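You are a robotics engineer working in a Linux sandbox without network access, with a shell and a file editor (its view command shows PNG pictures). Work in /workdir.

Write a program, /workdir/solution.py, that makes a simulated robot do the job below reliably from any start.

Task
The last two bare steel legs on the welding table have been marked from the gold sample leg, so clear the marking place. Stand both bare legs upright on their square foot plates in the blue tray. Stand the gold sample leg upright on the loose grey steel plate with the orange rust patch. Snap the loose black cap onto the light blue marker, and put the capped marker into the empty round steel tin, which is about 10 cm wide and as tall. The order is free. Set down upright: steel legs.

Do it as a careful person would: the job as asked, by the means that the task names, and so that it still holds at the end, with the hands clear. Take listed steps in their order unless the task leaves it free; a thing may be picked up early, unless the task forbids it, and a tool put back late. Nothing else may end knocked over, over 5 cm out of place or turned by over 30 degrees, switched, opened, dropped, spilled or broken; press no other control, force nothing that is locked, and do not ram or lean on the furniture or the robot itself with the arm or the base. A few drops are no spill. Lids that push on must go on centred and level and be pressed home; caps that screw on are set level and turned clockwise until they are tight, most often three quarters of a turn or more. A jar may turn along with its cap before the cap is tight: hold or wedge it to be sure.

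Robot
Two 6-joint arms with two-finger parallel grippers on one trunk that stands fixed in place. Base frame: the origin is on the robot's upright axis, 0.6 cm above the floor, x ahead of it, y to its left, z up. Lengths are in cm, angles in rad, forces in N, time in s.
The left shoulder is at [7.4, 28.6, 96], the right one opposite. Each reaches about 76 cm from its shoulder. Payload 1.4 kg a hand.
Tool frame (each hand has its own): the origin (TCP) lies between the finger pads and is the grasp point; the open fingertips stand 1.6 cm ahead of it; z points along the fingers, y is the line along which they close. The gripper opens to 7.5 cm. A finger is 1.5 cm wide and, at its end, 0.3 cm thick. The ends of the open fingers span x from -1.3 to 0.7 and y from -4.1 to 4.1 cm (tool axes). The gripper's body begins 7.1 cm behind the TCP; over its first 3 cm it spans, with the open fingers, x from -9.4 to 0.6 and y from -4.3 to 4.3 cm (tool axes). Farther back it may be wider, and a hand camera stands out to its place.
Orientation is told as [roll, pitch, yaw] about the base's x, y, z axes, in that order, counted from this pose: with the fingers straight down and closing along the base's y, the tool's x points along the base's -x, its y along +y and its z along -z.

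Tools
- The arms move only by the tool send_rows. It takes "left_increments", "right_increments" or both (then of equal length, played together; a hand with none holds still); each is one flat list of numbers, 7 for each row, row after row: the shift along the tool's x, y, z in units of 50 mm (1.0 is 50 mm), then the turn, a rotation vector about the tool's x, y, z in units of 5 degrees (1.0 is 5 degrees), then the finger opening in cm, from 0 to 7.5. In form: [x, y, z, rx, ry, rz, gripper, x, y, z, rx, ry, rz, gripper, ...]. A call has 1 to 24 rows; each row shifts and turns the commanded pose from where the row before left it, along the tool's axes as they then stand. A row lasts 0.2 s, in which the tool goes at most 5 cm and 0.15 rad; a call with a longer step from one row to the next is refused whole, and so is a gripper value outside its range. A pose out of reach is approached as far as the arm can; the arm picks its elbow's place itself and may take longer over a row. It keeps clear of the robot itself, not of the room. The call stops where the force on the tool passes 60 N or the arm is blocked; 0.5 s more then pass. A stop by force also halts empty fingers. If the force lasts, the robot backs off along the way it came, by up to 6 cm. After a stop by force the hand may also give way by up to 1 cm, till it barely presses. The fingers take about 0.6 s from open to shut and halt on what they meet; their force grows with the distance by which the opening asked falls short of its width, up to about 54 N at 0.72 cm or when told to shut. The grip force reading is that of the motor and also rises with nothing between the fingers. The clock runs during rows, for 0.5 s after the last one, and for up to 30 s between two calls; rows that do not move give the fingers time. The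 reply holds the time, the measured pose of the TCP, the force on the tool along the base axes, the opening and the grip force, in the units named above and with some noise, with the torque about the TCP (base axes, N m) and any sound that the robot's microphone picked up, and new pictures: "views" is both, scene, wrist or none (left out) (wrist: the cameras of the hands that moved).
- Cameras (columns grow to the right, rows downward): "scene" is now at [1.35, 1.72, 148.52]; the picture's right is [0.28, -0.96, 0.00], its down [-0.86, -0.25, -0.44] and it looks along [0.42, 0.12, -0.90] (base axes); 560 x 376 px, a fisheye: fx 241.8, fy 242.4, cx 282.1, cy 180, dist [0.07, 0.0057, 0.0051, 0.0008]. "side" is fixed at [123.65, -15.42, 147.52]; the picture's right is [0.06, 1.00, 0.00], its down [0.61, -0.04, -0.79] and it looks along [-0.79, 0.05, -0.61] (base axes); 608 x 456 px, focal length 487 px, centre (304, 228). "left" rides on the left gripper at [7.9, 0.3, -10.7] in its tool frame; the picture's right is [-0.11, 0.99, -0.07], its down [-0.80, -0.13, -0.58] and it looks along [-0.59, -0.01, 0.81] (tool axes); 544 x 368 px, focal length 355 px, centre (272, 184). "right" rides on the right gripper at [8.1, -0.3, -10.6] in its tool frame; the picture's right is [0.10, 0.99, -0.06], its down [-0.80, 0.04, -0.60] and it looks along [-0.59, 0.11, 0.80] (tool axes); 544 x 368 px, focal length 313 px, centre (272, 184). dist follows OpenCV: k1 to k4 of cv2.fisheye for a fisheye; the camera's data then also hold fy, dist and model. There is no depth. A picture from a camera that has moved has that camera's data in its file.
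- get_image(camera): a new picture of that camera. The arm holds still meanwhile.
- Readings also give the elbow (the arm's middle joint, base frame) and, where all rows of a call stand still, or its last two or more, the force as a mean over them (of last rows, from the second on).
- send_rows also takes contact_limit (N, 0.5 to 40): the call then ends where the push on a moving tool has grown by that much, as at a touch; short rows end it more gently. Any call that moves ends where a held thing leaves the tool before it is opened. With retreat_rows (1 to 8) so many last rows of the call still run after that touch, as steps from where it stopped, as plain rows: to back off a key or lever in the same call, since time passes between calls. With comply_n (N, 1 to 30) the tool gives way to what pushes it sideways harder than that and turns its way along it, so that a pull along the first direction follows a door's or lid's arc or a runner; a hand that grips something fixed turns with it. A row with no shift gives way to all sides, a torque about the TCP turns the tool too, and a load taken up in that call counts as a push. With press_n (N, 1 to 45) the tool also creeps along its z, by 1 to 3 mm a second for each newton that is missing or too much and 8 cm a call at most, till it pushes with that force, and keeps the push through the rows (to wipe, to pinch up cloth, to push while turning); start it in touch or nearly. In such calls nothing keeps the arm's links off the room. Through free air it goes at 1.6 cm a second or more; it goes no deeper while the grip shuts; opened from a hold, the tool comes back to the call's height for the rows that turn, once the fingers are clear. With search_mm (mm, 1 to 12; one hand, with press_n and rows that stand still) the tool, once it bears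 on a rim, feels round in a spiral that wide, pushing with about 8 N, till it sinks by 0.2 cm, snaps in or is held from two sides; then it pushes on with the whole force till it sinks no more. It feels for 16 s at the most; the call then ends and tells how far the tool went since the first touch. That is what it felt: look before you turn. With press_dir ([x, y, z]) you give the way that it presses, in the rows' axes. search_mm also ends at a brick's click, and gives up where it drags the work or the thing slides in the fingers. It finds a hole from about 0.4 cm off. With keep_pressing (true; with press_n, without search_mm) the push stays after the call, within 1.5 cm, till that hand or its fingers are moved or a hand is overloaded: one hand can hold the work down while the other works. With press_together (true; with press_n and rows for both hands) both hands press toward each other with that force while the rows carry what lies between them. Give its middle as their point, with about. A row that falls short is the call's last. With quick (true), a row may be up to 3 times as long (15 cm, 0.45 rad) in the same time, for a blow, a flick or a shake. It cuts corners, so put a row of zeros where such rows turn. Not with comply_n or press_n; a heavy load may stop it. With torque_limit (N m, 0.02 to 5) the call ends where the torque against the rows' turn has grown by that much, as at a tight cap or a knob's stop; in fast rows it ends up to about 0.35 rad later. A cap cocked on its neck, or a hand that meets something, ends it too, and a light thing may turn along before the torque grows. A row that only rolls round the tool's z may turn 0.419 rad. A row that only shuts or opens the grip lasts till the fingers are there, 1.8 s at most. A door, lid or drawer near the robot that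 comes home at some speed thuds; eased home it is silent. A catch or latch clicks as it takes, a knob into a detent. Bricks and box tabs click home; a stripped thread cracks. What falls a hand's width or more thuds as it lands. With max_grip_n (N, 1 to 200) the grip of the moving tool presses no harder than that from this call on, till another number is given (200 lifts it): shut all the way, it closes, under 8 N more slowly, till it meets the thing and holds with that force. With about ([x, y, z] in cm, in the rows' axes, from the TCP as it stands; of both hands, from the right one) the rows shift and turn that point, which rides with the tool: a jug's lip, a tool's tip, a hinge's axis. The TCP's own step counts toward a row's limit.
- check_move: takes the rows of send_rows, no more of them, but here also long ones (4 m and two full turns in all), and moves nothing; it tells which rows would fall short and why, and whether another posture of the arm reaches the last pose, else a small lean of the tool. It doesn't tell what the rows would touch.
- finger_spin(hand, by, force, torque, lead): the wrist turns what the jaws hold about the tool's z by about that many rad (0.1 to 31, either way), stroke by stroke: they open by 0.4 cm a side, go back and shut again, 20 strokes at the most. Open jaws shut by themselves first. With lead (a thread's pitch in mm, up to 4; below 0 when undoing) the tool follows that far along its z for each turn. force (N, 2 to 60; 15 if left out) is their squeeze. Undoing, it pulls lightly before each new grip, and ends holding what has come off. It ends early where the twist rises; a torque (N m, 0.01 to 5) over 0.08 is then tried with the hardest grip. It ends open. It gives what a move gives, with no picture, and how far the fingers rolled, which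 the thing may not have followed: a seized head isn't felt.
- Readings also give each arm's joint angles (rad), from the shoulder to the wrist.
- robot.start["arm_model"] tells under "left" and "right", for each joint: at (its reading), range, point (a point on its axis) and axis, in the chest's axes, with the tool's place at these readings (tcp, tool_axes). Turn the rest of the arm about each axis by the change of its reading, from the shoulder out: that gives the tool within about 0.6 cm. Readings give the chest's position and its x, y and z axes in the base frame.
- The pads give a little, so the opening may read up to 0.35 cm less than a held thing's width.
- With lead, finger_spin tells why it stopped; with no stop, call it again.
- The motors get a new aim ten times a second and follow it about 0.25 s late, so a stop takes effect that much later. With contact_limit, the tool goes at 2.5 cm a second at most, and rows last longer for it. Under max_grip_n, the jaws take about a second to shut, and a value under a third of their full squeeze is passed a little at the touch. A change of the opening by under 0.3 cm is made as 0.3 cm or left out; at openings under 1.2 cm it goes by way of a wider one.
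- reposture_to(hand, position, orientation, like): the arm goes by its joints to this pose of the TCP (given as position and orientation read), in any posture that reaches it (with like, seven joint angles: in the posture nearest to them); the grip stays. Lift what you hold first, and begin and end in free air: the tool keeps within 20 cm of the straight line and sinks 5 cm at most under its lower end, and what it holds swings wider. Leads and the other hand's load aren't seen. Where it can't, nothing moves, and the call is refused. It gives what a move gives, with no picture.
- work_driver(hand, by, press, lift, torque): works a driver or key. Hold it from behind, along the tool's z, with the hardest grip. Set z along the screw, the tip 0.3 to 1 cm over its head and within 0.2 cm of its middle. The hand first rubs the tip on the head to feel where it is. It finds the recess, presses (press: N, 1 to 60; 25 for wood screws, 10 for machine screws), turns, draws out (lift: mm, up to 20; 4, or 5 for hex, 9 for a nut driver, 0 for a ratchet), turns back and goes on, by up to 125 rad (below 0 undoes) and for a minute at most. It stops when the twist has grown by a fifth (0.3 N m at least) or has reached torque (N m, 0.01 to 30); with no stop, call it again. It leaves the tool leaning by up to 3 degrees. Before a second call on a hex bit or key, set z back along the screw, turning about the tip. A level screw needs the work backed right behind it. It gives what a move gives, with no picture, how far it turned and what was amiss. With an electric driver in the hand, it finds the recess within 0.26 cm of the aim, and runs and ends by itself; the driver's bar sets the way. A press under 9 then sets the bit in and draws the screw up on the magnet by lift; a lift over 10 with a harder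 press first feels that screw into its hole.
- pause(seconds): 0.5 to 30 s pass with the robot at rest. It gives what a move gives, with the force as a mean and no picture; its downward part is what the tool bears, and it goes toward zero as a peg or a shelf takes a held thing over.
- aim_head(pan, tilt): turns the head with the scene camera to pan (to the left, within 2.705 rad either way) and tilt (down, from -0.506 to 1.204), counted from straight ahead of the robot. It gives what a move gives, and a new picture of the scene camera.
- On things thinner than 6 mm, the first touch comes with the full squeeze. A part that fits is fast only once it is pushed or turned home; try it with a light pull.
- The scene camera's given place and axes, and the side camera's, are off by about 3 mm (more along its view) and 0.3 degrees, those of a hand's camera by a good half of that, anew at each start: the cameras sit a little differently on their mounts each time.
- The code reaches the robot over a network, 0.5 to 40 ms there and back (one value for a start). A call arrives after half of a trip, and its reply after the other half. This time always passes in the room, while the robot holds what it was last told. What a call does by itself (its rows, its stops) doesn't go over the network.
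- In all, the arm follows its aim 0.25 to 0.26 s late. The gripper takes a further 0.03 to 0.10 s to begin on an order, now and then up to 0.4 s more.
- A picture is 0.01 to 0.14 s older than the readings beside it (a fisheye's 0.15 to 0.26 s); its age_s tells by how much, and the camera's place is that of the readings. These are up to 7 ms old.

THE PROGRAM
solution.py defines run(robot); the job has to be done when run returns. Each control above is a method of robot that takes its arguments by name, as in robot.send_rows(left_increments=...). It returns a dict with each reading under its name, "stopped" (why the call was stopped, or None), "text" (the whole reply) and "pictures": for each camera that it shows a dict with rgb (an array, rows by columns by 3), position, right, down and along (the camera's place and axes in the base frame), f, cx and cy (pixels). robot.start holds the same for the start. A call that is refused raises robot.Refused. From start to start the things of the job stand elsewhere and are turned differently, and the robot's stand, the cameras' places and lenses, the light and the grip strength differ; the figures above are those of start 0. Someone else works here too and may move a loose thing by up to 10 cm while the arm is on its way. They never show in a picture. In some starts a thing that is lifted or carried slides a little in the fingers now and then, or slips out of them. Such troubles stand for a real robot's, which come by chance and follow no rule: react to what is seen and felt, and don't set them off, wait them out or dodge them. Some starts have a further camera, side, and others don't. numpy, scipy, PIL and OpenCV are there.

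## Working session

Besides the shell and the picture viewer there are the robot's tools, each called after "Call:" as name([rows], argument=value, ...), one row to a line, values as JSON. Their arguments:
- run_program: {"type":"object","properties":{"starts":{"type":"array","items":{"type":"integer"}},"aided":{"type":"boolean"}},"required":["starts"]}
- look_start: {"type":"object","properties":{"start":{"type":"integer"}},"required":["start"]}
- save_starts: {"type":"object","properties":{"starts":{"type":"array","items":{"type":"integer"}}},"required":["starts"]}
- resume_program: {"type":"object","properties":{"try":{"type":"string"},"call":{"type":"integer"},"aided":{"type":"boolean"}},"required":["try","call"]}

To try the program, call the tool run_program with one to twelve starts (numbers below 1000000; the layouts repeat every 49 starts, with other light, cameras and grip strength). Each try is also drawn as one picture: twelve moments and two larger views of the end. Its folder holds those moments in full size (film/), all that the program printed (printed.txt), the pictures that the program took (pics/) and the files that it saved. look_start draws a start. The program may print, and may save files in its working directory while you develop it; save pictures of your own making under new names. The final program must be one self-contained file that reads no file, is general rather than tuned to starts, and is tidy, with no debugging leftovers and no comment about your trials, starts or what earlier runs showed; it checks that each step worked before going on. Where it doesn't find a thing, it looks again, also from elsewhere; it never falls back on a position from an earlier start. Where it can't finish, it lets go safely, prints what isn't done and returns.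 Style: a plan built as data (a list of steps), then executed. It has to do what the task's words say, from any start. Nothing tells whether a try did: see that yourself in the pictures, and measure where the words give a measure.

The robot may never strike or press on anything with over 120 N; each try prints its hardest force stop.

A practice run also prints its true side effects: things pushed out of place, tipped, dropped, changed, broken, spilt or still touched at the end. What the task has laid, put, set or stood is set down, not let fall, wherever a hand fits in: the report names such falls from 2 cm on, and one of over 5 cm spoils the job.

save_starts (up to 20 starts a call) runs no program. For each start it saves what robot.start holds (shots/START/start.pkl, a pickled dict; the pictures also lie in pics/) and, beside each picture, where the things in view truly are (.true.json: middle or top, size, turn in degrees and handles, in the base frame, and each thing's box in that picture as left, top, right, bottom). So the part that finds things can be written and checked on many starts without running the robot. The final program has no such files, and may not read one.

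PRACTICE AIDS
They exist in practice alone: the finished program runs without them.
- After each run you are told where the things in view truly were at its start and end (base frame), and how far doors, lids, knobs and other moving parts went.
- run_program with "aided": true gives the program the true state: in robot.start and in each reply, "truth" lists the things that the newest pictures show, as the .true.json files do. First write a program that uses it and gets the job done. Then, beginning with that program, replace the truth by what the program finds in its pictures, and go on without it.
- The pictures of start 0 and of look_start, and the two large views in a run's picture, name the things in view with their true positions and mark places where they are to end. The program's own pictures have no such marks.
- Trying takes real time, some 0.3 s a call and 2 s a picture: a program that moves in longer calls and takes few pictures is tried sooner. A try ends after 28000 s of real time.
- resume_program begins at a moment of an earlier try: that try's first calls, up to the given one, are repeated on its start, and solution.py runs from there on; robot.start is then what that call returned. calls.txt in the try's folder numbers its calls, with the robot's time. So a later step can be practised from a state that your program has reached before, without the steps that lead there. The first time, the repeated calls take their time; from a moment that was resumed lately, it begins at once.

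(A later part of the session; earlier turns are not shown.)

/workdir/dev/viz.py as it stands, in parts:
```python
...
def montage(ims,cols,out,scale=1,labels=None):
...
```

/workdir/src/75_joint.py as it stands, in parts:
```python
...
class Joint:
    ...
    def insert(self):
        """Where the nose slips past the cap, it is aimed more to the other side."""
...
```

Call:
run_program(starts=[400,401,402,403,404,405,406,407,408,409,410,411], aided=false)

```text
start 400: the program ran to its end; ended at 784 s after 345 calls; force stops 0; side effects: none; picture: runs/031_start400/film.png
truly, at the start (base frame, cm): fresh steel leg middle [59.4, -20.6, 80.2], turned -16.0 degrees; blue steel tray top [73.2, -0.7, 71.6], turned 173.0 degrees; marked steel leg middle [55.0, 36.6, 80.2], turned 118.0 degrees; gold sample leg middle [74.2, -25.8, 80.2], turned 27.0 degrees; rusty plate middle [27.9, -19.9, 71.6], turned 83.0 degrees; marker middle [42.5, -6.4, 72.0], turned -69.0 degrees; quench tin middle [37.3, 22.0, 76.3], turned 142.0 degrees; marker cap middle [36.0, 0.0, 72.0], turned -88.0 degrees; tape scrap middle [51.2, -63.5, 71.5], its own corners [[49.5, -62.3, 71.4], [50.8, -65.5, 71.8], [53.0, -64.6, 71.8], [51.7, -61.4, 71.4]], 100% lying open
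truly, at the end (base frame, cm): fresh steel leg middle [78.7, -4.5, 80.6], turned -6.0 degrees; blue steel tray top [73.2, -0.7, 71.6], turned 173.0 degrees; marked steel leg middle [67.3, 2.6, 80.6], turned 173.0 degrees; gold sample leg middle [27.7, -20.0, 80.7], turned 83.0 degrees; rusty plate middle [27.9, -19.9, 71.6], turned 83.0 degrees; marker middle [38.2, 24.0, 78.6], turned 59.0 degrees; quench tin middle [37.3, 22.1, 76.3], turned 142.0 degrees
truly, parts that move: drill switch turns from 0 (shut) to 90 (open) degrees: 0 at the start, 0 to 0 on the way, 0 at the end; torch trigger slides from 0 (shut) to 5 (open) mm: -0 at the start, -0 to -0 on the way, -0 at the end; drill chuck turns from 0 (shut) to 360 (open) degrees: 0 at the start, 0 to 0 on the way, 0 at the end; drill feed lever turns from 0 (shut) to 150 (open) degrees: -0 at the start, -0 to -0 on the way, -0 at the end
All steps are done.

start 401: the program ran to its end; ended at 806 s after 327 calls; force stops 0; side effects: none; picture: runs/031_start401/film.png
truly, at the start (base frame, cm): fresh steel leg middle [61.1, -15.2, 81.6], turned -17.0 degrees; blue steel tray top [70.5, 15.6, 72.9], turned 82.0 degrees; marked steel leg middle [53.6, 42.8, 81.6], turned -52.0 degrees; gold sample leg middle [80.0, -16.5, 81.6], turned -76.0 degrees; rusty plate middle [41.1, -10.9, 72.9], turned 164.0 degrees; marker middle [45.3, 8.3, 73.3], turned -73.0 degrees; quench tin middle [25.1, 21.3, 77.7], turned -76.0 degrees; marker cap middle [34.9, 13.7, 73.4], turned -84.0 degrees; tape scrap middle [54.5, -48.6, 72.9], its own corners [[52.7, -47.5, 72.7], [54.2, -50.7, 73.2], [56.4, -49.7, 73.2], [54.8, -46.5, 72.7]], 100% lying open
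truly, at the end (base frame, cm): fresh steel leg middle [72.3, 9.1, 82.0], turned -8.0 degrees; blue steel tray top [70.5, 15.6, 72.9], turned 82.0 degrees; marked steel leg middle [68.7, 22.1, 82.0], turned -99.0 degrees; gold sample leg middle [41.1, -11.0, 82.1], turned -16.0 degrees; rusty plate middle [41.1, -10.9, 72.9], turned 164.0 degrees; marker middle [25.5, 19.7, 79.4], turned -144.0 degrees; quench tin middle [25.3, 20.6, 77.7], turned -76.0 degrees
truly, parts that move: torch trigger slides from 0 (shut) to 5 (open) mm: -0 at the start, -0 to -0 on the way, -0 at the end; drill switch turns from 0 (shut) to 90 (open) degrees: 0 at the start, 0 to 0 on the way, 0 at the end
All steps are done.

start 402: the program ran to its end; ended at 862 s after 372 calls; force stops 0; side effects: none; picture: runs/031_start402/film.png
truly, at the start (base frame, cm): fresh steel leg middle [55.6, -28.4, 80.2], turned -167.0 degrees; blue steel tray top [69.1, 2.2, 71.5], turned -174.0 degrees; marked steel leg middle [51.7, 38.1, 80.2], turned 50.0 degrees; gold sample leg middle [72.2, -19.0, 80.2], turned 174.0 degrees; rusty plate middle [28.3, -22.5, 71.5], turned -52.0 degrees; marker middle [46.5, -4.6, 71.9], turned -94.0 degrees; quench tin middle [39.0, 25.9, 76.3], turned -2.0 degrees; marker cap middle [38.0, 2.9, 72.0], turned -88.0 degrees; tape scrap middle [53.2, -60.6, 71.4], its own corners [[51.4, -59.4, 71.3], [52.7, -62.7, 71.7], [55.0, -61.8, 71.7], [53.6, -58.5, 71.3]], 100% lying open
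truly, at the end (base frame, cm): fresh steel leg middle [63.0, -1.5, 80.6], turned -174.0 degrees; blue steel tray top [69.1, 2.2, 71.5], turned -174.0 degrees; marked steel leg middle [75.0, -0.1, 80.6], turned 7.0 degrees; gold sample leg middle [28.0, -22.5, 80.7], turned 128.0 degrees; rusty plate middle [28.3, -22.5, 71.5], turned -52.0 degrees; marker middle [39.4, 24.9, 77.9], turned -58.0 degrees; quench tin middle [39.0, 25.8, 76.3], turned -2.0 degrees
truly, parts that move: drill switch turns from 0 (shut) to 90 (open) degrees: 0 at the start, 0 to 0 on the way, 0 at the end; torch trigger slides from 0 (shut) to 5 (open) mm: -0 at the start, -0 to -0 on the way, -0 at the end
All steps are done.

start 403: the program ran to its end; ended at 797 s after 347 calls; force stops 0; side effects: none; picture: runs/031_start403/film.png
truly, at the start (base frame, cm): fresh steel leg middle [27.2, -58.4, 80.8], turned -125.0 degrees; blue steel tray top [55.1, -50.1, 72.2], turned -136.0 degrees; marked steel leg middle [74.3, -20.7, 80.8], turned -32.0 degrees; gold sample leg middle [34.8, -83.5, 80.8], turned -127.0 degrees; rusty plate middle [13.9, -49.8, 72.2], turned 47.0 degrees; marker middle [26.1, -37.4, 72.6], turned -132.0 degrees; quench tin middle [37.6, -11.1, 76.9], turned 14.0 degrees; marker cap middle [29.3, -24.1, 72.6], turned -142.0 degrees
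truly, at the end (base frame, cm): fresh steel leg middle [53.0, -56.6, 81.2], turned -46.0 degrees; blue steel tray top [55.1, -50.1, 72.2], turned -136.0 degrees; marked steel leg middle [57.5, -43.9, 81.2], turned 44.0 degrees; gold sample leg middle [13.0, -51.2, 81.3], turned 138.0 degrees; rusty plate middle [13.9, -49.8, 72.2], turned 47.0 degrees; marker middle [37.8, -10.2, 78.6], turned 124.0 degrees; quench tin middle [37.6, -11.1, 76.9], turned 14.0 degrees; tape scrap middle [-13.0, -73.8, 72.1], its own corners [[-13.1, -71.6, 71.9], [-15.0, -74.6, 72.4], [-13.0, -75.9, 72.4], [-11.1, -72.9, 71.9]], 100% lying open; slotted angle iron middle [-0.8, -86.8, 73.2], turned -108.0 degrees
truly, parts that move: drill chuck turns from 0 (shut) to 360 (open) degrees: 0 at the start, 0 to 0 on the way, 0 at the end
All steps are done.

start 404: the program ran to its end; ended at 940 s after 396 calls; force stops 0; side effects: none; picture: runs/031_start404/film.png
truly, at the start (base frame, cm): fresh steel leg middle [50.9, -10.7, 80.8], turned 4.0 degrees; blue steel tray top [69.6, 16.7, 72.1], turned -164.0 degrees; marked steel leg middle [49.7, 55.5, 80.8], turned 54.0 degrees; gold sample leg middle [75.1, -8.5, 80.8], turned -25.0 degrees; rusty plate middle [30.6, -8.3, 72.1], turned 53.0 degrees; marker middle [41.5, 4.1, 72.5], turned -68.0 degrees; quench tin middle [38.4, 25.0, 76.9], turned -121.0 degrees; marker cap middle [34.1, 12.0, 72.6], turned -85.0 degrees; tape scrap middle [52.3, -50.7, 72.0], its own corners [[50.4, -49.6, 71.9], [51.9, -52.8, 72.3], [54.1, -51.8, 72.3], [52.6, -48.6, 71.9]], 100% lying open
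truly, at the end (base frame, cm): fresh steel leg middle [74.2, 21.0, 81.2], turned 16.0 degrees; blue steel tray top [69.6, 16.7, 72.1], turned -164.0 degrees; marked steel leg middle [63.6, 15.1, 81.2], turned 16.0 degrees; gold sample leg middle [30.3, -8.4, 81.3], turned 53.0 degrees; rusty plate middle [30.6, -8.3, 72.1], turned 53.0 degrees; marker middle [39.4, 25.9, 78.5], turned 140.0 degrees; quench tin middle [38.8, 25.2, 76.9], turned -121.0 degrees
truly, parts that move: torch trigger slides from 0 (shut) to 5 (open) mm: -0 at the start, -0 to -0 on the way, -0 at the end; drill switch turns from 0 (shut) to 90 (open) degrees: 0 at the start, 0 to 0 on the way, 0 at the end; drill chuck turns from 0 (shut) to 360 (open) degrees: 0 at the start, 0 to 0 on the way, 0 at the end; drill quill slides from 0 (shut) to 53 (open) mm: -0 at the start, -0 to -0 on the way, -0 at the end
stand the gold leg on the rusty plate: stopped in row 4 (right hand): the held thing left the tool; the commanded pose is now the measured one
All steps are done.

start 405: the program ran to its end; ended at 1014 s after 411 calls; force stops 0; side effects: none; picture: runs/031_start405/film.png
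truly, at the start (base frame, cm): fresh steel leg middle [55.8, -27.7, 81.7], turned -138.0 degrees; blue steel tray top [66.8, 10.5, 73.1], turned -171.0 degrees; marked steel leg middle [51.0, 38.3, 81.7], turned 139.0 degrees; gold sample leg middle [73.4, -11.9, 81.7], turned 11.0 degrees; rusty plate middle [22.6, -21.4, 73.1], turned -175.0 degrees; marker middle [41.3, -2.7, 73.5], turned -92.0 degrees; quench tin middle [40.3, 11.6, 77.8], turned 159.0 degrees; marker cap middle [31.5, 6.4, 73.5], turned -87.0 degrees; tape scrap middle [47.8, -56.8, 73.0], its own corners [[46.0, -55.6, 72.9], [47.4, -58.9, 73.3], [49.6, -58.0, 73.3], [48.3, -54.7, 72.9]], 100% lying open
truly, at the end (base frame, cm): fresh steel leg middle [72.4, 14.5, 82.1], turned -80.0 degrees; blue steel tray top [66.8, 10.5, 73.1], turned -171.0 degrees; marked steel leg middle [60.6, 12.5, 82.1], turned -170.0 degrees; gold sample leg middle [22.2, -21.2, 82.2], turned 95.0 degrees; rusty plate middle [22.6, -21.4, 73.1], turned -175.0 degrees; marker middle [42.0, 13.0, 80.1], turned 61.0 degrees; quench tin middle [40.4, 11.6, 77.8], turned 159.0 degrees
truly, parts that move: drill switch turns from 0 (shut) to 90 (open) degrees: 0 at the start, 0 to 0 on the way, 0 at the end; torch trigger slides from 0 (shut) to 5 (open) mm: -0 at the start, -0 to -0 on the way, -0 at the end; drill chuck turns from 0 (shut) to 360 (open) degrees: 0 at the start, 0 to 0 on the way, 0 at the end; drill feed lever turns from 0 (shut) to 150 (open) degrees: -0 at the start, -0 to -0 on the way, -0 at the end
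All steps are done.

start 406: the program ran to its end; ended at 768 s after 318 calls; force stops 0; side effects: none; picture: runs/031_start406/film.png
truly, at the start (base frame, cm): fresh steel leg middle [50.3, -22.7, 81.6], turned -97.0 degrees; blue steel tray top [69.1, 4.8, 73.0], turned 155.0 degrees; marked steel leg middle [45.3, 29.8, 81.6], turned 123.0 degrees; gold sample leg middle [60.3, -40.3, 81.6], turned -167.0 degrees; rusty plate middle [21.6, -19.9, 73.0], turned 11.0 degrees; marker middle [40.6, -11.0, 73.4], turned -98.0 degrees; quench tin middle [43.5, 9.9, 77.7], turned -109.0 degrees; marker cap middle [32.8, -0.2, 73.4], turned -97.0 degrees; tape scrap middle [37.9, -65.3, 72.9], its own corners [[36.4, -63.8, 72.8], [37.1, -67.3, 73.2], [39.5, -66.7, 73.2], [38.7, -63.3, 72.8]], 100% lying open
truly, at the end (base frame, cm): fresh steel leg middle [73.9, -0.7, 82.0], turned -25.0 degrees; blue steel tray top [69.1, 4.8, 73.0], turned 155.0 degrees; marked steel leg middle [65.0, 10.1, 82.0], turned 155.0 degrees; gold sample leg middle [22.8, -19.8, 82.1], turned -168.0 degrees; rusty plate middle [21.6, -19.9, 73.0], turned 11.0 degrees; marker middle [44.9, 11.7, 80.1], turned 60.0 degrees; quench tin middle [43.5, 9.9, 77.7], turned -109.0 degrees
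truly, parts that move: torch trigger slides from 0 (shut) to 5 (open) mm: -0 at the start, -0 to -0 on the way, -0 at the end; drill switch turns from 0 (shut) to 90 (open) degrees: 0 at the start, 0 to 0 on the way, 0 at the end
All steps are done.

start 407: the program ran to its end; ended at 945 s after 376 calls; force stops 0; side effects: none; picture: runs/031_start407/film.png
truly, at the start (base frame, cm): fresh steel leg middle [50.9, -20.6, 81.8], turned 54.0 degrees; blue steel tray top [66.1, 10.9, 73.2], turned 118.0 degrees; marked steel leg middle [41.4, 36.7, 81.8], turned -174.0 degrees; gold sample leg middle [79.9, -23.0, 81.8], turned -80.0 degrees; rusty plate middle [24.7, -21.4, 73.2], turned -89.0 degrees; marker middle [38.9, -2.7, 73.6], turned -68.0 degrees; quench tin middle [35.5, 18.3, 77.9], turned -11.0 degrees; marker cap middle [29.4, 3.4, 73.7], turned -85.0 degrees; tape scrap middle [47.3, -59.4, 73.1], its own corners [[45.5, -58.2, 73.0], [46.9, -61.5, 73.4], [49.1, -60.5, 73.4], [47.6, -57.2, 73.0]], 100% lying open
truly, at the end (base frame, cm): fresh steel leg middle [66.5, 4.2, 82.2], turned 28.0 degrees; blue steel tray top [66.1, 10.9, 73.2], turned 118.0 degrees; marked steel leg middle [60.5, 14.6, 82.2], turned -152.0 degrees; gold sample leg middle [25.4, -21.4, 82.3], turned -89.0 degrees; rusty plate middle [24.7, -21.4, 73.2], turned -89.0 degrees; marker middle [35.6, 16.5, 80.0], turned -58.0 degrees; quench tin middle [35.5, 18.3, 77.9], turned -11.0 degrees
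truly, parts that move: drill switch turns from 0 (shut) to 90 (open) degrees: 0 at the start, 0 to 0 on the way, 0 at the end; drill chuck turns from 0 (shut) to 360 (open) degrees: 0 at the start, 0 to 0 on the way, 0 at the end; torch trigger slides from 0 (shut) to 5 (open) mm: -0 at the start, -0 to -0 on the way, -0 at the end; drill quill slides from 0 (shut) to 53 (open) mm: -0 at the start, -0 to -0 on the way, -0 at the end
All steps are done.

start 408: the program ran to its end; ended at 814 s after 329 calls; force stops 0; side effects: none; picture: runs/031_start408/film.png
truly, at the start (base frame, cm): fresh steel leg middle [55.6, -24.1, 80.0], turned -78.0 degrees; blue steel tray top [65.4, 4.2, 71.4], turned -88.0 degrees; marked steel leg middle [56.4, 28.2, 80.0], turned 174.0 degrees; gold sample leg middle [73.1, -21.9, 80.0], turned -88.0 degrees; rusty plate middle [38.2, -12.9, 71.4], turned 62.0 degrees; marker middle [45.5, 2.0, 71.8], turned -92.0 degrees; quench tin middle [42.5, 26.6, 76.1], turned -164.0 degrees; marker cap middle [35.9, 9.0, 71.9], turned -88.0 degrees; tape scrap middle [50.6, -54.6, 71.3], its own corners [[48.8, -53.4, 71.2], [50.1, -56.7, 71.6], [52.3, -55.8, 71.6], [51.0, -52.5, 71.2]], 100% lying open
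truly, at the end (base frame, cm): fresh steel leg middle [65.7, -2.4, 80.4], turned 2.0 degrees; blue steel tray top [65.4, 4.2, 71.4], turned -88.0 degrees; marked steel leg middle [61.8, 9.7, 80.4], turned -177.0 degrees; gold sample leg middle [37.9, -12.8, 80.5], turned -118.0 degrees; rusty plate middle [38.2, -12.9, 71.4], turned 62.0 degrees; marker middle [42.9, 27.5, 77.8], turned 17.0 degrees; quench tin middle [42.5, 26.6, 76.1], turned -164.0 degrees
truly, parts that move: torch trigger slides from 0 (shut) to 5 (open) mm: -0 at the start, -0 to -0 on the way, -0 at the end; drill switch turns from 0 (shut) to 90 (open) degrees: 0 at the start, 0 to 0 on the way, 0 at the end
All steps are done.

start 409: the program ran to its end; ended at 992 s after 383 calls; force stops 0; side effects: none; picture: runs/031_start409/film.png
truly, at the start (base frame, cm): fresh steel leg middle [55.9, -38.2, 80.9], turned -100.0 degrees; blue steel tray top [69.4, -10.9, 72.2], turned -19.0 degrees; marked steel leg middle [56.2, 21.8, 80.9], turned 132.0 degrees; gold sample leg middle [71.7, -38.8, 80.9], turned -105.0 degrees; rusty plate middle [39.2, -25.3, 72.2], turned -26.0 degrees; marker middle [42.3, -11.0, 72.6], turned -99.0 degrees; quench tin middle [34.8, 19.6, 77.0], turned 86.0 degrees; marker cap middle [34.9, -3.7, 72.7], turned -92.0 degrees; tape scrap middle [45.7, -68.1, 72.1], its own corners [[44.0, -66.8, 72.0], [45.1, -70.2, 72.4], [47.4, -69.4, 72.4], [46.3, -66.1, 72.0]], 100% lying open
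truly, at the end (base frame, cm): fresh steel leg middle [62.8, -12.5, 81.3], turned -18.0 degrees; blue steel tray top [69.4, -11.2, 72.2], turned -19.0 degrees; marked steel leg middle [74.5, -12.9, 81.3], turned 72.0 degrees; gold sample leg middle [39.5, -25.4, 81.4], turned -116.0 degrees; rusty plate middle [39.2, -25.4, 72.2], turned -26.0 degrees; marker middle [35.5, 20.9, 78.6], turned 28.0 degrees; quench tin middle [35.2, 19.9, 77.0], turned 86.0 degrees
truly, parts that move: drill switch turns from 0 (shut) to 90 (open) degrees: 0 at the start, 0 to 0 on the way, 0 at the end; drill chuck turns from 0 (shut) to 360 (open) degrees: 0 at the start, 0 to 0 on the way, 0 at the end; torch trigger slides from 0 (shut) to 5 (open) mm: -0 at the start, -0 to -0 on the way, -0 at the end
All steps are done.

start 410: the program ran to its end; ended at 921 s after 367 calls; force stops 0; side effects: none; picture: runs/031_start410/film.png
truly, at the start (base frame, cm): fresh steel leg middle [55.7, -33.5, 80.5], turned 158.0 degrees; blue steel tray top [64.2, 3.3, 71.8], turned -162.0 degrees; marked steel leg middle [52.7, 27.3, 80.5], turned -14.0 degrees; gold sample leg middle [75.1, -27.7, 80.5], turned -157.0 degrees; rusty plate middle [29.0, -22.9, 71.8], turned 132.0 degrees; marker middle [37.7, -10.8, 72.2], turned -85.0 degrees; quench tin middle [31.6, 9.7, 76.6], turned -66.0 degrees; marker cap middle [31.3, -2.2, 72.3], turned -88.0 degrees; tape scrap middle [46.4, -65.7, 71.7], its own corners [[44.6, -64.5, 71.6], [46.0, -67.8, 72.0], [48.2, -66.9, 72.0], [46.9, -63.6, 71.6]], 100% lying open
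truly, at the end (base frame, cm): fresh steel leg middle [59.1, -1.3, 80.9], turned -162.0 degrees; blue steel tray top [64.2, 3.3, 71.8], turned -162.0 degrees; marked steel leg middle [69.2, 8.5, 80.9], turned -72.0 degrees; gold sample leg middle [29.9, -24.1, 81.0], turned 132.0 degrees; rusty plate middle [29.0, -22.9, 71.8], turned 132.0 degrees; marker middle [32.0, 9.9, 77.2], turned -130.0 degrees; quench tin middle [31.6, 9.7, 76.6], turned -66.0 degrees
truly, parts that move: drill switch turns from 0 (shut) to 90 (open) degrees: 0 at the start, 0 to 0 on the way, 0 at the end; drill chuck turns from 0 (shut) to 360 (open) degrees: 0 at the start, 0 to 0 on the way, 0 at the end; torch trigger slides from 0 (shut) to 5 (open) mm: -0 at the start, -0 to -0 on the way, -0 at the end
All steps are done.

start 411: the program ran to its end; ended at 6086 s after 2109 calls; force stops 0; side effects: sample leg tipped; sample leg on the floor; rusty plate on the floor; rusty plate was pushed out of place; picture: runs/031_start411/film.png
truly, at the start (base frame, cm): fresh steel leg middle [56.7, -23.6, 80.3], turned 68.0 degrees; blue steel tray top [65.2, 1.8, 71.6], turned -86.0 degrees; marked steel leg middle [58.5, 40.3, 80.3], turned -43.0 degrees; gold sample leg middle [77.3, -21.9, 80.3], turned 11.0 degrees; rusty plate middle [28.4, -21.6, 71.6], turned 1.0 degrees; marker middle [44.1, -4.5, 72.0], turned -104.0 degrees; quench tin middle [34.2, 10.8, 76.4], turned -27.0 degrees; marker cap middle [37.1, 1.9, 72.1], turned -93.0 degrees; tape scrap middle [46.4, -62.7, 71.6], its own corners [[44.8, -61.3, 71.4], [45.8, -64.7, 71.9], [48.1, -64.1, 71.9], [47.1, -60.7, 71.4]], 100% lying open
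truly, at the end (base frame, cm): fresh steel leg middle [62.5, -4.8, 80.7], turned 94.0 degrees; blue steel tray top [65.2, 1.8, 71.6], turned -86.0 degrees; marked steel leg middle [61.6, 7.5, 80.7], turned -85.0 degrees; gold sample leg middle [52.3, -41.1, 4.2], turned 17.0 degrees; rusty plate middle [22.0, -28.9, -0.1], turned 0.0 degrees; marker middle [35.7, 10.8, 78.1], turned 113.0 degrees; quench tin middle [34.6, 10.8, 76.4], turned -27.0 degrees
truly, parts that move: drill switch turns from 0 (shut) to 90 (open) degrees: 0 at the start, 0 to 0 on the way, 0 at the end; torch trigger slides from 0 (shut) to 5 (open) mm: -0 at the start, -0 to -0 on the way, -0 at the end; drill chuck turns from 0 (shut) to 360 (open) degrees: 0 at the start, 0 to 0 on the way, 0 at the end; drill feed lever turns from 0 (shut) to 150 (open) degrees: -0 at the start, -0 to -0 on the way, -0 at the end; drill quill slides from 0 (shut) to 53 (open) mm: -0 at the start, -0 to -0 on the way, -0 at the end
stand the first bare leg in the tray: stopped in row 5 (right hand): the held thing left the tool; the commanded pose is now the measured one
stand the first bare leg in the tray: stopped in row 5 (right hand): the held thing left the tool; the commanded pose is now the measured one
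stand the gold leg on the rusty plate: the gold leg didn't come down where it should
stand the gold leg on the rusty plate: the gold leg is nowhere to be seen
stand the gold leg on the rusty plate: the rusty plate is nowhere to be seen
stand the gold leg on the rusty plate: the rusty plate is nowhere to be seen
stand the gold leg on the rusty plate: the rusty plate is nowhere to be seen
stand the gold leg on the rusty plate: the rusty plate is nowhere to be seen
stand the gold leg on the rusty plate: the rusty plate is nowhere to be seen
stand the gold leg on the rusty plate: the rusty plate is nowhere to be seen
stand the gold leg on the rusty plate: the rusty plate is nowhere to be seen
stand the gold leg on the rusty plate: the rusty plate is nowhere to be seen
stand the gold leg on the rusty plate: the rusty plate is nowhere to be seen
stand the gold leg on the rusty plate: the rusty plate is nowhere to be seen
stand the gold leg on the rusty plate: the rusty plate is nowhere to be seen
stand the gold leg on the rusty plate: the rusty plate is nowhere to be seen
stand the gold leg on the rusty plate: the rusty plate is nowhere to be seen
stand the gold leg on the rusty plate: the rusty plate is nowhere to be seen
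stand the gold leg on the rusty plate: the rusty plate is nowhere to be seen
stand the gold leg on the rusty plate: the rusty plate is nowhere to be seen
stand the gold leg on the rusty plate: the rusty plate is nowhere to be seen
Not done: stand the gold leg on the rusty plate
```

View /workdir/runs/031_start411/film.png

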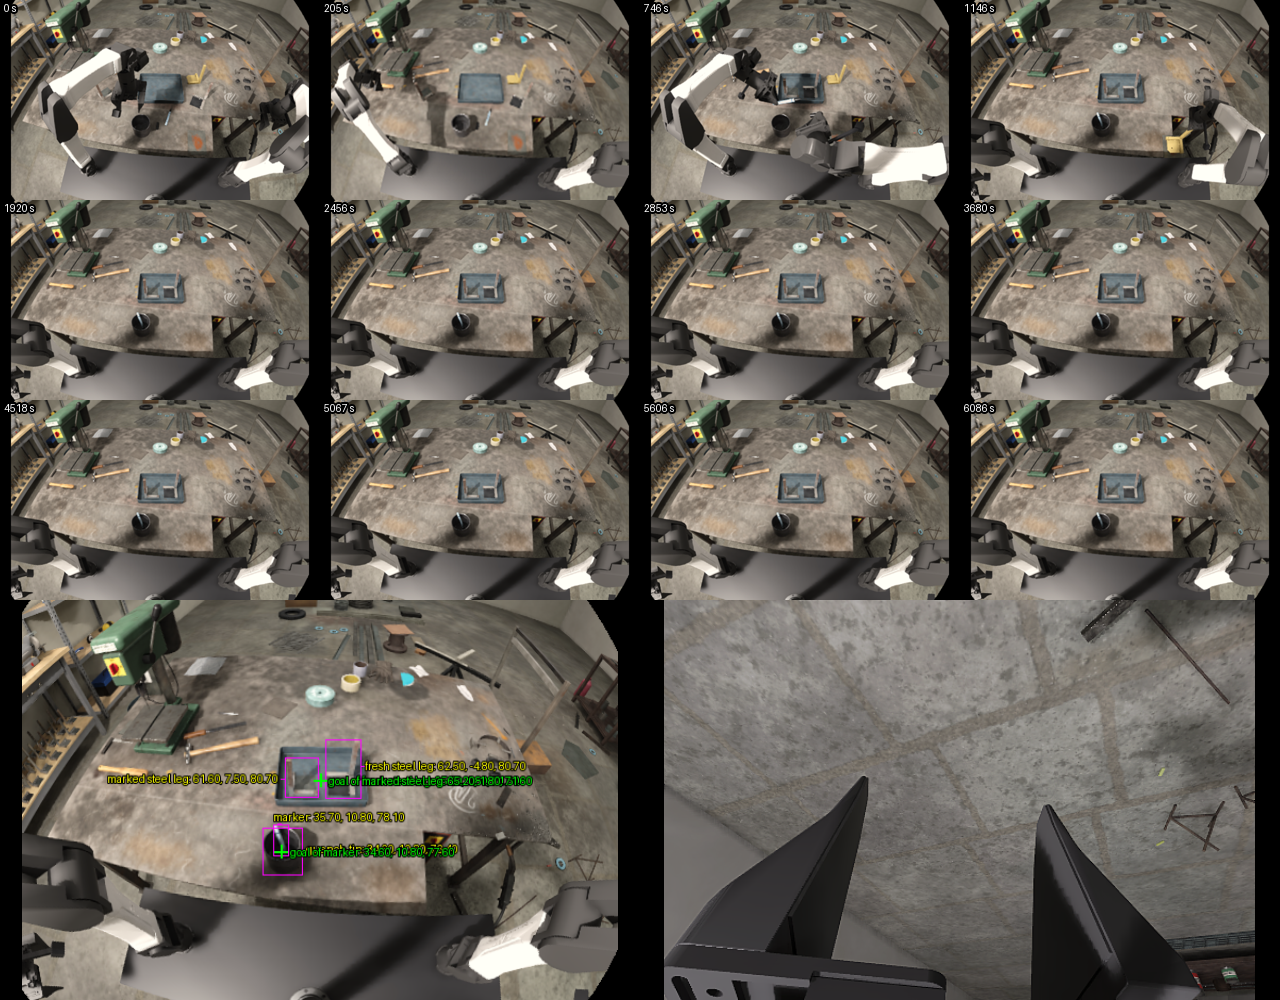

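```bash
cd /workdir && cp solution.py tmp/final_031.py; ls runs/031_start411/ runs/031_start411/film; ls runs/031_start411/pics | grep png | head -110 | tr '\n' ' '; grep -n get_image runs/031_start411/calls.txt | head -100 | cut -d: -f2 | cut -d' ' -f1,2 | tr '\n' ';'; cat src/60_plan.py
```

```text
runs/031_start411/:
calls.txt
film
film.png
pics
printed.txt
solution.py

runs/031_start411/film:
00_0s.png
01_205s.png
02_746s.png
03_1146s.png
04_1920s.png
05_2456s.png
06_2853s.png
07_3680s.png
08_4518s.png
09_5067s.png
10_5606s.png
11_6086s.png
000_left.png 000_right.png 000_scene.png 000_side.png 007_scene.png 008_scene.png 014_left.png 024_right.png 026_right.png 029_right.png 032_right.png 034_right.png 041_left.png 044_left.png 048_left.png 056_right.png 059_right.png 063_scene.png 066_right.png 069_right.png 075_left.png 077_left.png 080_left.png 082_left.png 088_right.png 092_right.png 094_right.png 097_right.png 099_right.png 1005_right.png 1007_right.png 1009_right.png 1011_right.png 1013_right.png 1015_right.png 1017_right.png 101_right.png 1021_right.png 1023_right.png 1030_left.png 1037_right.png 1039_right.png 1041_right.png 1043_right.png 1045_right.png 1047_right.png 1049_right.png 104_right.png 1051_right.png 1057_left.png 1060_left.png 1063_left.png 1065_left.png 1072_right.png 1079_left.png 107_right.png 1081_left.png 1085_scene.png 1089_left.png 1096_right.png 1100_scene.png 1102_left.png 1105_left.png 1108_left.png 1110_left.png 1116_right.png 1118_right.png 111_right.png 1120_right.png 1122_right.png 1124_right.png 1126_right.png 1128_right.png 1131_right.png 1133_right.png 1140_left.png 1146_right.png 1149_right.png 114_right.png 1151_right.png 1153_right.png 1155_right.png 1157_right.png 1159_right.png 1165_left.png 1168_left.png 1170_left.png 1173_scene.png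 1176_right.png 1178_right.png 1185_left.png 1187_left.png 118_right.png 1193_right.png 1195_right.png 1197_right.png 1199_right.png 1201_right.png 1203_right.png 120_right.png 1210_left.png 1212_left.png 1218_right.png 1220_right.png 1223_right.png 1226_right.png 1228_right.png 122_right.png 1230_right.png 1232_right.png 5 17.7;6 19.0;10 45.3;16 70.1;18 73.9;20 78.4;22 83.8;24 87.8;29 109.0;31 114.7;34 124.0;40 146.8;42 152.4;45 161.3;48 169.7;50 175.5;55 193.5;57 198.7;59 205.3;61 210.4;66 228.0;69 236.7;71 243.6;73 247.5;75 253.8;77 259.8;79 264.1;82 272.2;85 280.4;88 289.1;91 298.1;93 302.8;95 310.5;108 331.1;110 335.8;112 341.6;114 351.0;128 373.2;130 377.8;132 383.6;134 392.9;148 415.8;161 436.1;163 439.5;165 443.6;167 448.1;173 471.8;175 477.1;192 503.0;205 524.3;207 528.2;209 531.9;211 536.8;213 541.9;220 579.5;239 613.4;241 616.6;247 643.4;266 694.3;283 740.6;284 741.2;286 746.4;287 747.1;290 752.5;291 753.2;293 755.4;294 756.1;323 829.2;330 856.1;331 856.5;345 880.6;347 883.2;349 885.1;355 908.3;358 916.3;360 923.6;397 980.2;399 984.9;401 993.3;418 1018.3;419 1018.8;445 1057.2;447 1061.7;453 1087.9;455 1092.0;462 1120.5;479 1145.9;480 1146.4;492 1164.2;494 1167.0;497 1176.6;501 1193.4;504 1205.8;506 1210.8;508 1216.9;511 1224.6;513 1230.2;515 1236.8;517 1243.0;520 1251.9;

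# ---------------------------------------------------------------- choosing grasps and places

LIFT = 3.0
OVER_ALL = LEG_HEIGHT + 1
CAP_ON_MARKER = flat(SEATED, 0, 0, np.pi)
DRAWN_OFF = frame(-5 * UP)
HARDEST_PRESS = 42
MOST_GIVE = 0.49  # rad; a joint that stays much farther behind its command counts as blocked
FOOT_CORNERS = grid((-4.8, 4.8), (-4.8, 4.8), [0])


def backed(poses, distance=7.0):
    """The tool drawn back and up from a grasp."""
    return shifted(poses, distance * unit(0.5 * UP - poses[..., :3, 2]))


@dataclass
class Goals:
    """Poses that a thing may be given, with their costs; it comes down to them from the hover height."""
    poses: np.ndarray
    costs: np.ndarray
    hover: float = LIFT
    opening: float = None

    def __post_init__(self):
        usable = np.isfinite(self.costs)
        self.poses, self.costs = self.poses[usable], self.costs[usable]


@dataclass
class Choice:
    """A way to take a thing; with a stop, it is set down at one of those places and taken anew."""
    cost: float
    thing: Thing
    arm: Arm
    grasp: np.ndarray
    stop: Goals = None


def foot_gaps(first, second):
    """The gap between the feet of two legs, for each pair of their poses."""
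    def one_way(a, b):
        corners = apply(inv(a)[:, None] @ b, FOOT_CORNERS)[..., :2]
        return np.maximum(corners.min(-2), -corners.max(-2)).max(-1) - 4.8
    return np.maximum(one_way(first, second), one_way(second, first).T)


class Planner:
    """Weighs the ways to take and to leave things. Cost tables run over arm, grasp and pose."""

    def __init__(self, scene):
        self.scene, self.arms = scene, list(scene.arms.values())
        self.ground, self.chance = None, np.random.default_rng(0)
        self.shunned = {arm: [] for arm in self.arms}

    def note_ground(self):
        """Between the places where the things have been seen to stand, there is table."""
        feet = [thing.place + thing.kind.core * ring(1, 1, 0) for thing in self.scene.resting()]
        self.ground = ConvexHull(np.vstack(feet)[:, :2])

    def inland(self, points):
        """How far within the known ground the outermost of each set of points lies."""
        return -(points[..., :2] @ self.ground.equations[:, :2].T + self.ground.equations[:, 2]).max((-1, -2))

    def room(self, thing, poses, hover, support=None):
        """The thing's clearance at each pose; on its way down, it may pass a little closer."""
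        solids = self.scene.solids(but=[thing, support])
        low, high = (clearance(carried(shifted(poses, z * UP), thing.kind.grip.balls), solids) for z in (0, hover))
        return np.minimum(low, high + 0.7)

    def on_table(self, thing, step=4.0):
        places = grid(*(np.arange(low, high, step) for low, high in zip(self.ground.min_bound, self.ground.max_bound)))
        poses = flat(*places.T[..., None], self.scene.table + thing.kind.rest, np.arange(0, 6.2, 0.3)).reshape(-1, 4, 4)
        inland = self.inland(carried(poses, thing.kind.grip.balls))
        costs = 0.4 * pinch(inland, -1, 3) if thing.heavy else 2 * pinch(inland, -6, 3)
        spots = Goals(poses, costs + 0.03 * norm(poses[:, :3, 3] - thing.place, axis=1))
        return Goals(spots.poses, spots.costs + pinch(self.room(thing, spots.poses, LIFT), 1.5, 4.5))

    def on_support(self, leg, support, poses, costs, hover):
        poses = support.pose @ poses
        return Goals(poses, costs + pinch(self.room(leg, poses, hover, support), 0.6, 3), hover, 5.0)

    def on_plate(self, leg, plate):
        x, y, yaw = grid(span(3, 1.5), span(1.6, 0.8), np.arange(24) * np.pi / 12).T
        poses = flat(x, y, PLATE_TOP, yaw)
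        overhang = (abs(apply(poses, FOOT_CORNERS)[..., :2]) - (7.5, 5.5)).max((1, 2))
        return self.on_support(leg, plate, poses, 5 * (overhang + 0.7) + 0.5 * abs(x), LIFT)

    def in_tray(self, leg, tray):
        x, y, yaw = grid((-7.5, -6, -3, 0, 3, 6, 7.5), (-5.4, -3, 0, 3, 5.4), np.arange(24) * np.pi / 12).T
        poses = flat(x, y, TRAY_FLOOR, yaw)
        margin = ((13.5, 10.5) - abs(apply(poses, FOOT_CORNERS)[..., :2])).min((1, 2))
        return self.on_support(leg, tray, poses, 1.5 * pinch(margin, 0.2, 2.4), 6.0)

    def sharing_tray(self, leg, tray, next_leg):
        """Places in the tray, each dearer by the best place that it leaves for the next leg."""
        goals, later = self.in_tray(leg, tray), self.in_tray(next_leg, tray)
        leaving = self.leaving(next_leg, later)
        taking = self.taking(next_leg)
        costs = (leaving + np.minimum(taking, next_leg.kind.grip.costs + 4)[..., None]).min((0, 1))
        left = (costs + pinch(foot_gaps(goals.poses, later.poses), 0.9, 3)).min(1, initial=30)
        return replace(goals, costs=goals.costs + left - left.min(initial=30))

    def in_tin(self, tin):
        """The capped marker standing aslant on the tin's floor, on either end."""
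        yaw, slope, flipped = grid(np.arange(0, 6.2, 0.26), (1.05, 1.2, 1.35), (0, 1)).T
        from_end = flat(np.where(flipped, CAPPED_END, MARKER_HALF), 0, 0, np.pi * flipped)
        foot = frame((-2.2, 0, TIN_FLOOR + 0.8), turn(np.outer(-slope, (0, 1, 0))))
        return Goals(tin.pose @ flat(0, 0, 0, yaw) @ foot @ from_end, 4 * (slope - 1.05), TIN_HEIGHT + 1, 3.0)

    def strain(self, arm, thing, grasps, goals):
        """The cost, by grasp and goal, of having the hand there and of coming and going.
        It is higher near the tool poses that have led to a setback."""
        tools = (goals.poses @ grasps[:, None]).reshape(-1, 4, 4)
        ways = np.stack([tools, backed(tools), shifted(tools, goals.hover * UP)], 1)
        costs = self.scene.space(arm, goals.opening or thing.kind.grip.opening, but=[thing]).strain(ways)
        for pose in self.shunned[arm]:
            costs += 3 * np.exp(-norm((ways - pose) * (1.5, 1.5, 1.5, 0.15), axis=(2, 3)).min(1) ** 2)
        return costs.reshape(len(grasps), -1) + goals.costs

    def leaving(self, thing, goals, grasps=None):
        grasps = thing.kind.grip.grasps if grasps is None else grasps
        return np.array([self.strain(arm, thing, grasps, goals) for arm in self.arms])

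    def taking(self, thing):
        if thing.holder:
            costs = np.full((len(self.arms), len(thing.kind.grip.grasps)), np.inf)
            costs[self.arms.index(thing.holder), thing.grasp] = 0
            return costs
        return self.leaving(thing, Goals(thing.pose[None], np.zeros(1)))[..., 0] + thing.kind.grip.costs

    def capping(self, marker, cap):
        """For each way to share out marker and cap between the arms, what each grasp costs:
        they are held square, near the back, with the hands leaning away from each other."""
        costs = []
        for thing, back, least_tilt in ((marker, -3, 0.0), (cap, 0, 0.2)):
            grip = thing.kind.grip
            heading, tilt, _ = hand_turns(grip.grasps)
            fit = (abs(heading) < 0.1) & (grip.costs < ROUGH) & (grip.grasps[:, 0, 3] < back)
            costs.append(np.where(fit, 0.5 * pinch(tilt, least_tilt, 0.5), np.inf))
        only = np.where(np.eye(2), 0, np.inf)[..., None]
        return [(costs[0] + first, costs[1] + second) for first, second in (only, only[::-1])]

    def meeting(self, marker, cap):
        """Poses, high over all things, in which the two hands hold the cap seated on the marker.
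        The hands stand off to either side of the head's line of sight, and so clear of each other."""
        x, y, z, yaw, slope = grid((28, 34, 40), span(12, 6), (7, 13), span(0.6, 0.2), span(0.4, 0.2)).T
        yaw = yaw - np.sign(marker.holder.kinematics.base[1]) * np.pi / 2
        axes = flat(x, y, self.scene.table + OVER_ALL + z, yaw) @ nudge(np.outer(slope, (0, 0, 0, 0, 1, 0)))
        _, beside, above = apply(inv(axes), [self.scene.head])[:, 0].T
        rolls = np.outer((-1, 1), np.arange(0.7, 1.55, 0.1)).reshape(-1, 1)
        poses = axes @ nudge((rolls - np.arctan2(beside, above))[..., None] * (0, 0, 0, 1, 0, 0))
        tools, costs = [], []
        for thing, seats, play in ((marker, poses, (-4, 4)), (cap, poses @ CAP_ON_MARKER, [])):
            arm, seats = thing.holder, seats.reshape(-1, 4, 4)
            space = self.scene.space(arm, OPEN, self.scene.table + OVER_ALL, but=[marker, cap])
            ways = seats[:, None] @ frame([(0, 0, 0), *grid([-5], play, play)]) @ inv(thing.local)
            ways = np.hstack([ways, ways[:, :1] @ DRAWN_OFF])
            angles = arm.kinematics.angles(ways[:, 0])
            give = HARDEST_PRESS * arm.kinematics.torques(angles, thing.local[:3, 3], seats[:, :3, 0]) / STIFFNESS
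            strain = (space.strain(ways) + pinch(space.margin(angles + give), -0.03, 0.1)
                      + 22 * np.maximum(abs(give).max(1), MOST_GIVE))
            tools.append(ways[:, 0].reshape(poses.shape))
            costs.append(strain.reshape(len(rolls), -1))
        joints = apply(axes, [(SEATED, 0, 0)])
        sights = joints[:, 0] - self.scene.head
        behind = self.scene.head + sights * (self.scene.table - self.scene.head[2]) / sights[:, 2:]
        backdrop = np.any([solid.hides(behind, self.scene.head) for solid in self.scene.solids(but=[marker, cap])], 0)
        by_place = 1.5 * backdrop - 0.1 * self.inland(joints).clip(-15, 0) + self.chance.uniform(0, 0.6, len(axes))
        costs = ((costs[0] + by_place)[:, None] + costs[1] + 0.5 * pinch(abs(rolls), 0.6, 1.3)
                 + np.where(rolls * rolls.T < 0, 0, np.inf)[..., None])
        first, second, axis = cheapest(costs, "place for the hands to meet")
        return tools[0][first, axis], tools[1][second, axis]

    def choose(self, thing, finish):
        """The best way to take the thing, given what it costs to finish with each arm and grasp."""
        taking = self.taking(thing)
        costs, stop = taking + finish, None
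        least = taking.min() + (finish + thing.kind.grip.costs).min() + 2.5
        if costs.min() > least:
            spots = self.on_table(thing, 6.0 if thing.heavy else 4.0)
            between = self.leaving(thing, replace(spots, costs=0 * spots.costs))
            onward = (between + (finish + thing.kind.grip.costs)[..., None]).min((0, 1)) + spots.costs + 2.5
            relayed = taking + (between + onward).min(-1, initial=np.inf)
            if relayed.min() < costs.min():
                costs, stop = relayed, replace(spots, costs=onward)
        arm, grasp = np.unravel_index(costs.argmin(), costs.shape)
        return Choice(costs.min(), thing, self.arms[arm], thing.kind.grip.grasps[grasp], stop)


def cheapest(costs, what):
    if not np.isfinite(costs).any():
        raise Setback(f"there is no {what}")
    return np.unravel_index(costs.argmin(), costs.shape)
```

```bash
cd /workdir; ls runs/031_start411/pics | grep png | sort -n | sed -n 76,92p | tr '\n' ' '; sed -n 476,495p runs/031_start411/calls.txt | tr '\n' ';'; cat dev/viz.py
```

```text
392_left.png 394_left.png 401_right.png 404_right.png 406_right.png 444_right.png 446_right.png 448_right.png 466_right.png 467_scene.png 493_right.png 495_right.png 502_left.png 504_left.png 511_right.png 529_right.png 530_scene.png 476 1142.6 s send_rows;477 1144.4 s send_rows;478 1145.9 s send_rows;479 1145.9 s get_image;480 1146.4 s get_image;481 1148.2 s send_rows;482 1149.3 s send_rows;483 1150.5 s send_rows;484 1151.6 s send_rows;485 1154.1 s send_rows;486 1155.6 s send_rows;487 1157.2 s send_rows;488 1157.9 s send_rows;489 1159.7 s send_rows;490 1161.4 s send_rows;491 1164.2 s send_rows;492 1164.2 s get_image;493 1167.0 s send_rows;494 1167.0 s get_image;495 1175.0 s send_rows;import cv2,numpy as np,glob,sys
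def montage(ims,cols,out,scale=1,labels=None):
    h=max(i.shape[0] for i in ims);w=max(i.shape[1] for i in ims)
    rows=(len(ims)+cols-1)//cols
    M=np.zeros((rows*h,cols*w,3),np.uint8)
    for k,i in enumerate(ims):
        if i.ndim==2: i=cv2.cvtColor(i,cv2.COLOR_GRAY2BGR)
        y,x=k//cols*h,k%cols*w
        M[y:y+i.shape[0],x:x+i.shape[1]]=i
    if scale!=1: M=cv2.resize(M,None,fx=scale,fy=scale,interpolation=cv2.INTER_AREA if scale<1 else cv2.INTER_CUBIC)
    if labels:
        for k,l in enumerate(labels):
            p=(int(k%cols*w*scale)+3,int(k//cols*h*scale)+13)
            cv2.putText(M,str(l),p,0,.45,(0,0,0),3);cv2.putText(M,str(l),p,0,.45,(0,255,255),1)
    cv2.imwrite(out,M,[cv2.IMWRITE_JPEG_QUALITY,93])
if __name__=='__main__':
    fs=sys.argv[3:]
    montage([cv2.imread(f) for f in fs],int(sys.argv[1]),'/workdir/tmp/m.jpg',float(sys.argv[2]),[f.split('/')[-1][:-4] for f in fs])
```

```bash
cd /workdir && ls runs/031_start411/pics | grep png | sort -n | sed -n 92,97p | tr '\n' ' '; P=runs/031_start411/pics; python3 dev/viz.py 3 0.85 $P/495_right.png $P/504_left.png $P/511_right.png $P/529_right.png $P/530_scene.png $(ls $P/*.png | grep -E '/5(4[0-9])_' | head -1)
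```

```text
530_scene.png 542_right.png 544_right.png 547_right.png 551_scene.png 554_right.png 
```

View /workdir/tmp/m.jpg

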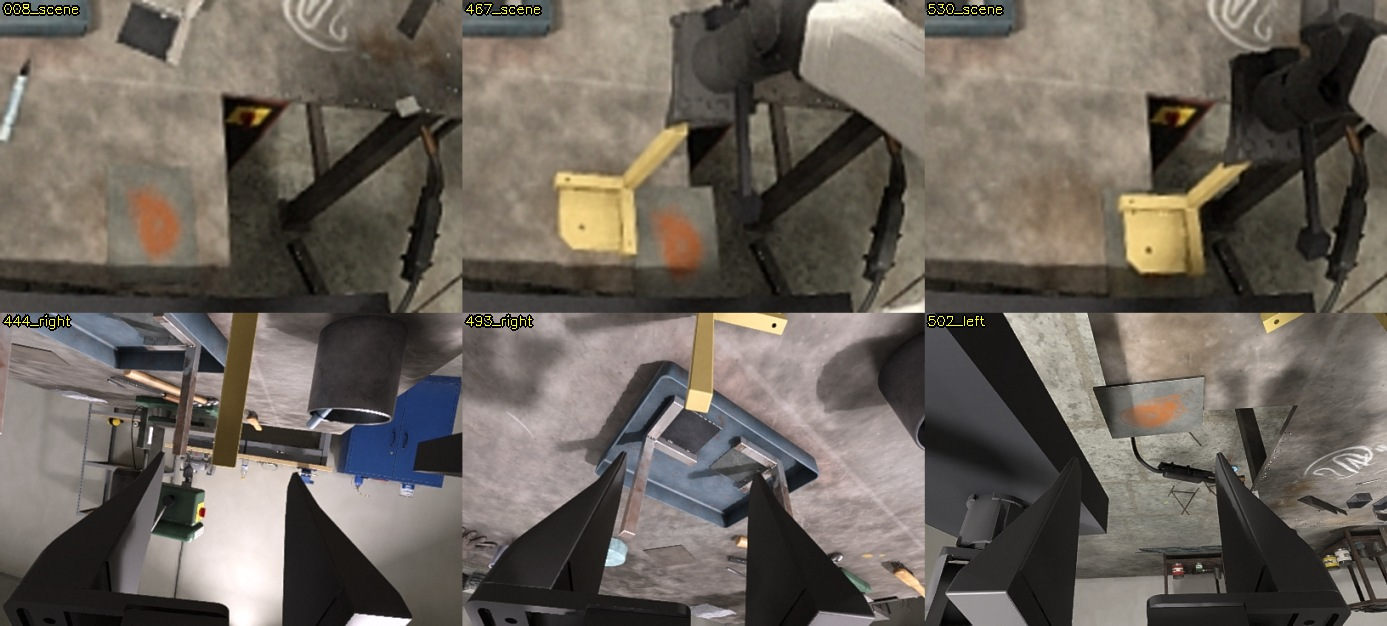

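```bash
cd /workdir && P=runs/031_start411/pics; python3 - <<'E'
import cv2,sys
sys.path.insert(0,'dev')
from viz import montage
P='runs/031_start411/pics/'
def z(n): 
    i=cv2.imread(P+n+'.png');return cv2.resize(i[180:303,290:471],(544,368),interpolation=cv2.INTER_CUBIC)
N=['008_scene','467_scene','530_scene','444_right','493_right','502_left']
montage([z(n) if 'scene' in n else cv2.imread(P+n+'.png') for n in N],3,'tmp/m.jpg',0.85,N)
E
sed -n 395,480p runs/031_start411/calls.txt | awk '{printf "%s %s %s; ",$1,$2,substr($4,1,3)}'
```

```text
395 977.7 sen; 396 980.2 sen; 397 980.2 get; 398 984.9 sen; 399 984.9 get; 400 993.3 sen; 401 993.3 get; 402 995.3 sen; 403 997.7 sen; 404 998.8 sen; 405 1000.0 sen; 406 1001.1 sen; 407 1002.2 sen; 408 1003.4 sen; 409 1004.5 sen; 410 1006.5 sen; 411 1008.3 sen; 412 1010.1 sen; 413 1011.5 sen; 414 1013.2 sen; 415 1015.0 sen; 416 1016.7 sen; 417 1018.3 sen; 418 1018.3 get; 419 1018.8 get; 420 1020.8 sen; 421 1021.9 sen; 422 1023.1 sen; 423 1024.2 sen; 424 1025.4 sen; 425 1026.5 sen; 426 1027.7 sen; 427 1030.0 sen; 428 1030.8 sen; 429 1032.5 sen; 430 1034.0 sen; 431 1036.0 sen; 432 1037.7 sen; 433 1039.5 sen; 434 1041.0 sen; 435 1042.5 sen; 436 1043.6 sen; 437 1044.8 sen; 438 1046.1 sen; 439 1048.5 sen; 440 1050.0 sen; 441 1050.9 sen; 442 1052.6 sen; 443 1054.6 sen; 444 1057.1 sen; 445 1057.2 get; 446 1061.7 sen; 447 1061.7 get; 448 1068.4 sen; 449 1072.8 sen; 450 1078.2 sen; 451 1083.5 sen; 452 1087.9 sen; 453 1087.9 get; 454 1091.9 sen; 455 1092.0 get; 456 1100.8 sen; 457 1106.2 sen; 458 1108.5 sen; 459 1114.2 sen; 460 1119.5 sen; 461 1120.5 sen; 462 1120.5 get; 463 1122.6 sen; 464 1124.8 sen; 465 1125.9 sen; 466 1127.1 sen; 467 1128.2 sen; 468 1129.4 sen; 469 1130.5 sen; 470 1132.5 sen; 471 1134.2 sen; 472 1136.0 sen; 473 1137.4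 sen; 474 1139.1 sen; 475 1140.9 sen; 476 1142.6 sen; 477 1144.4 sen; 478 1145.9 sen; 479 1145.9 get; 480 1146.4 get; 
```

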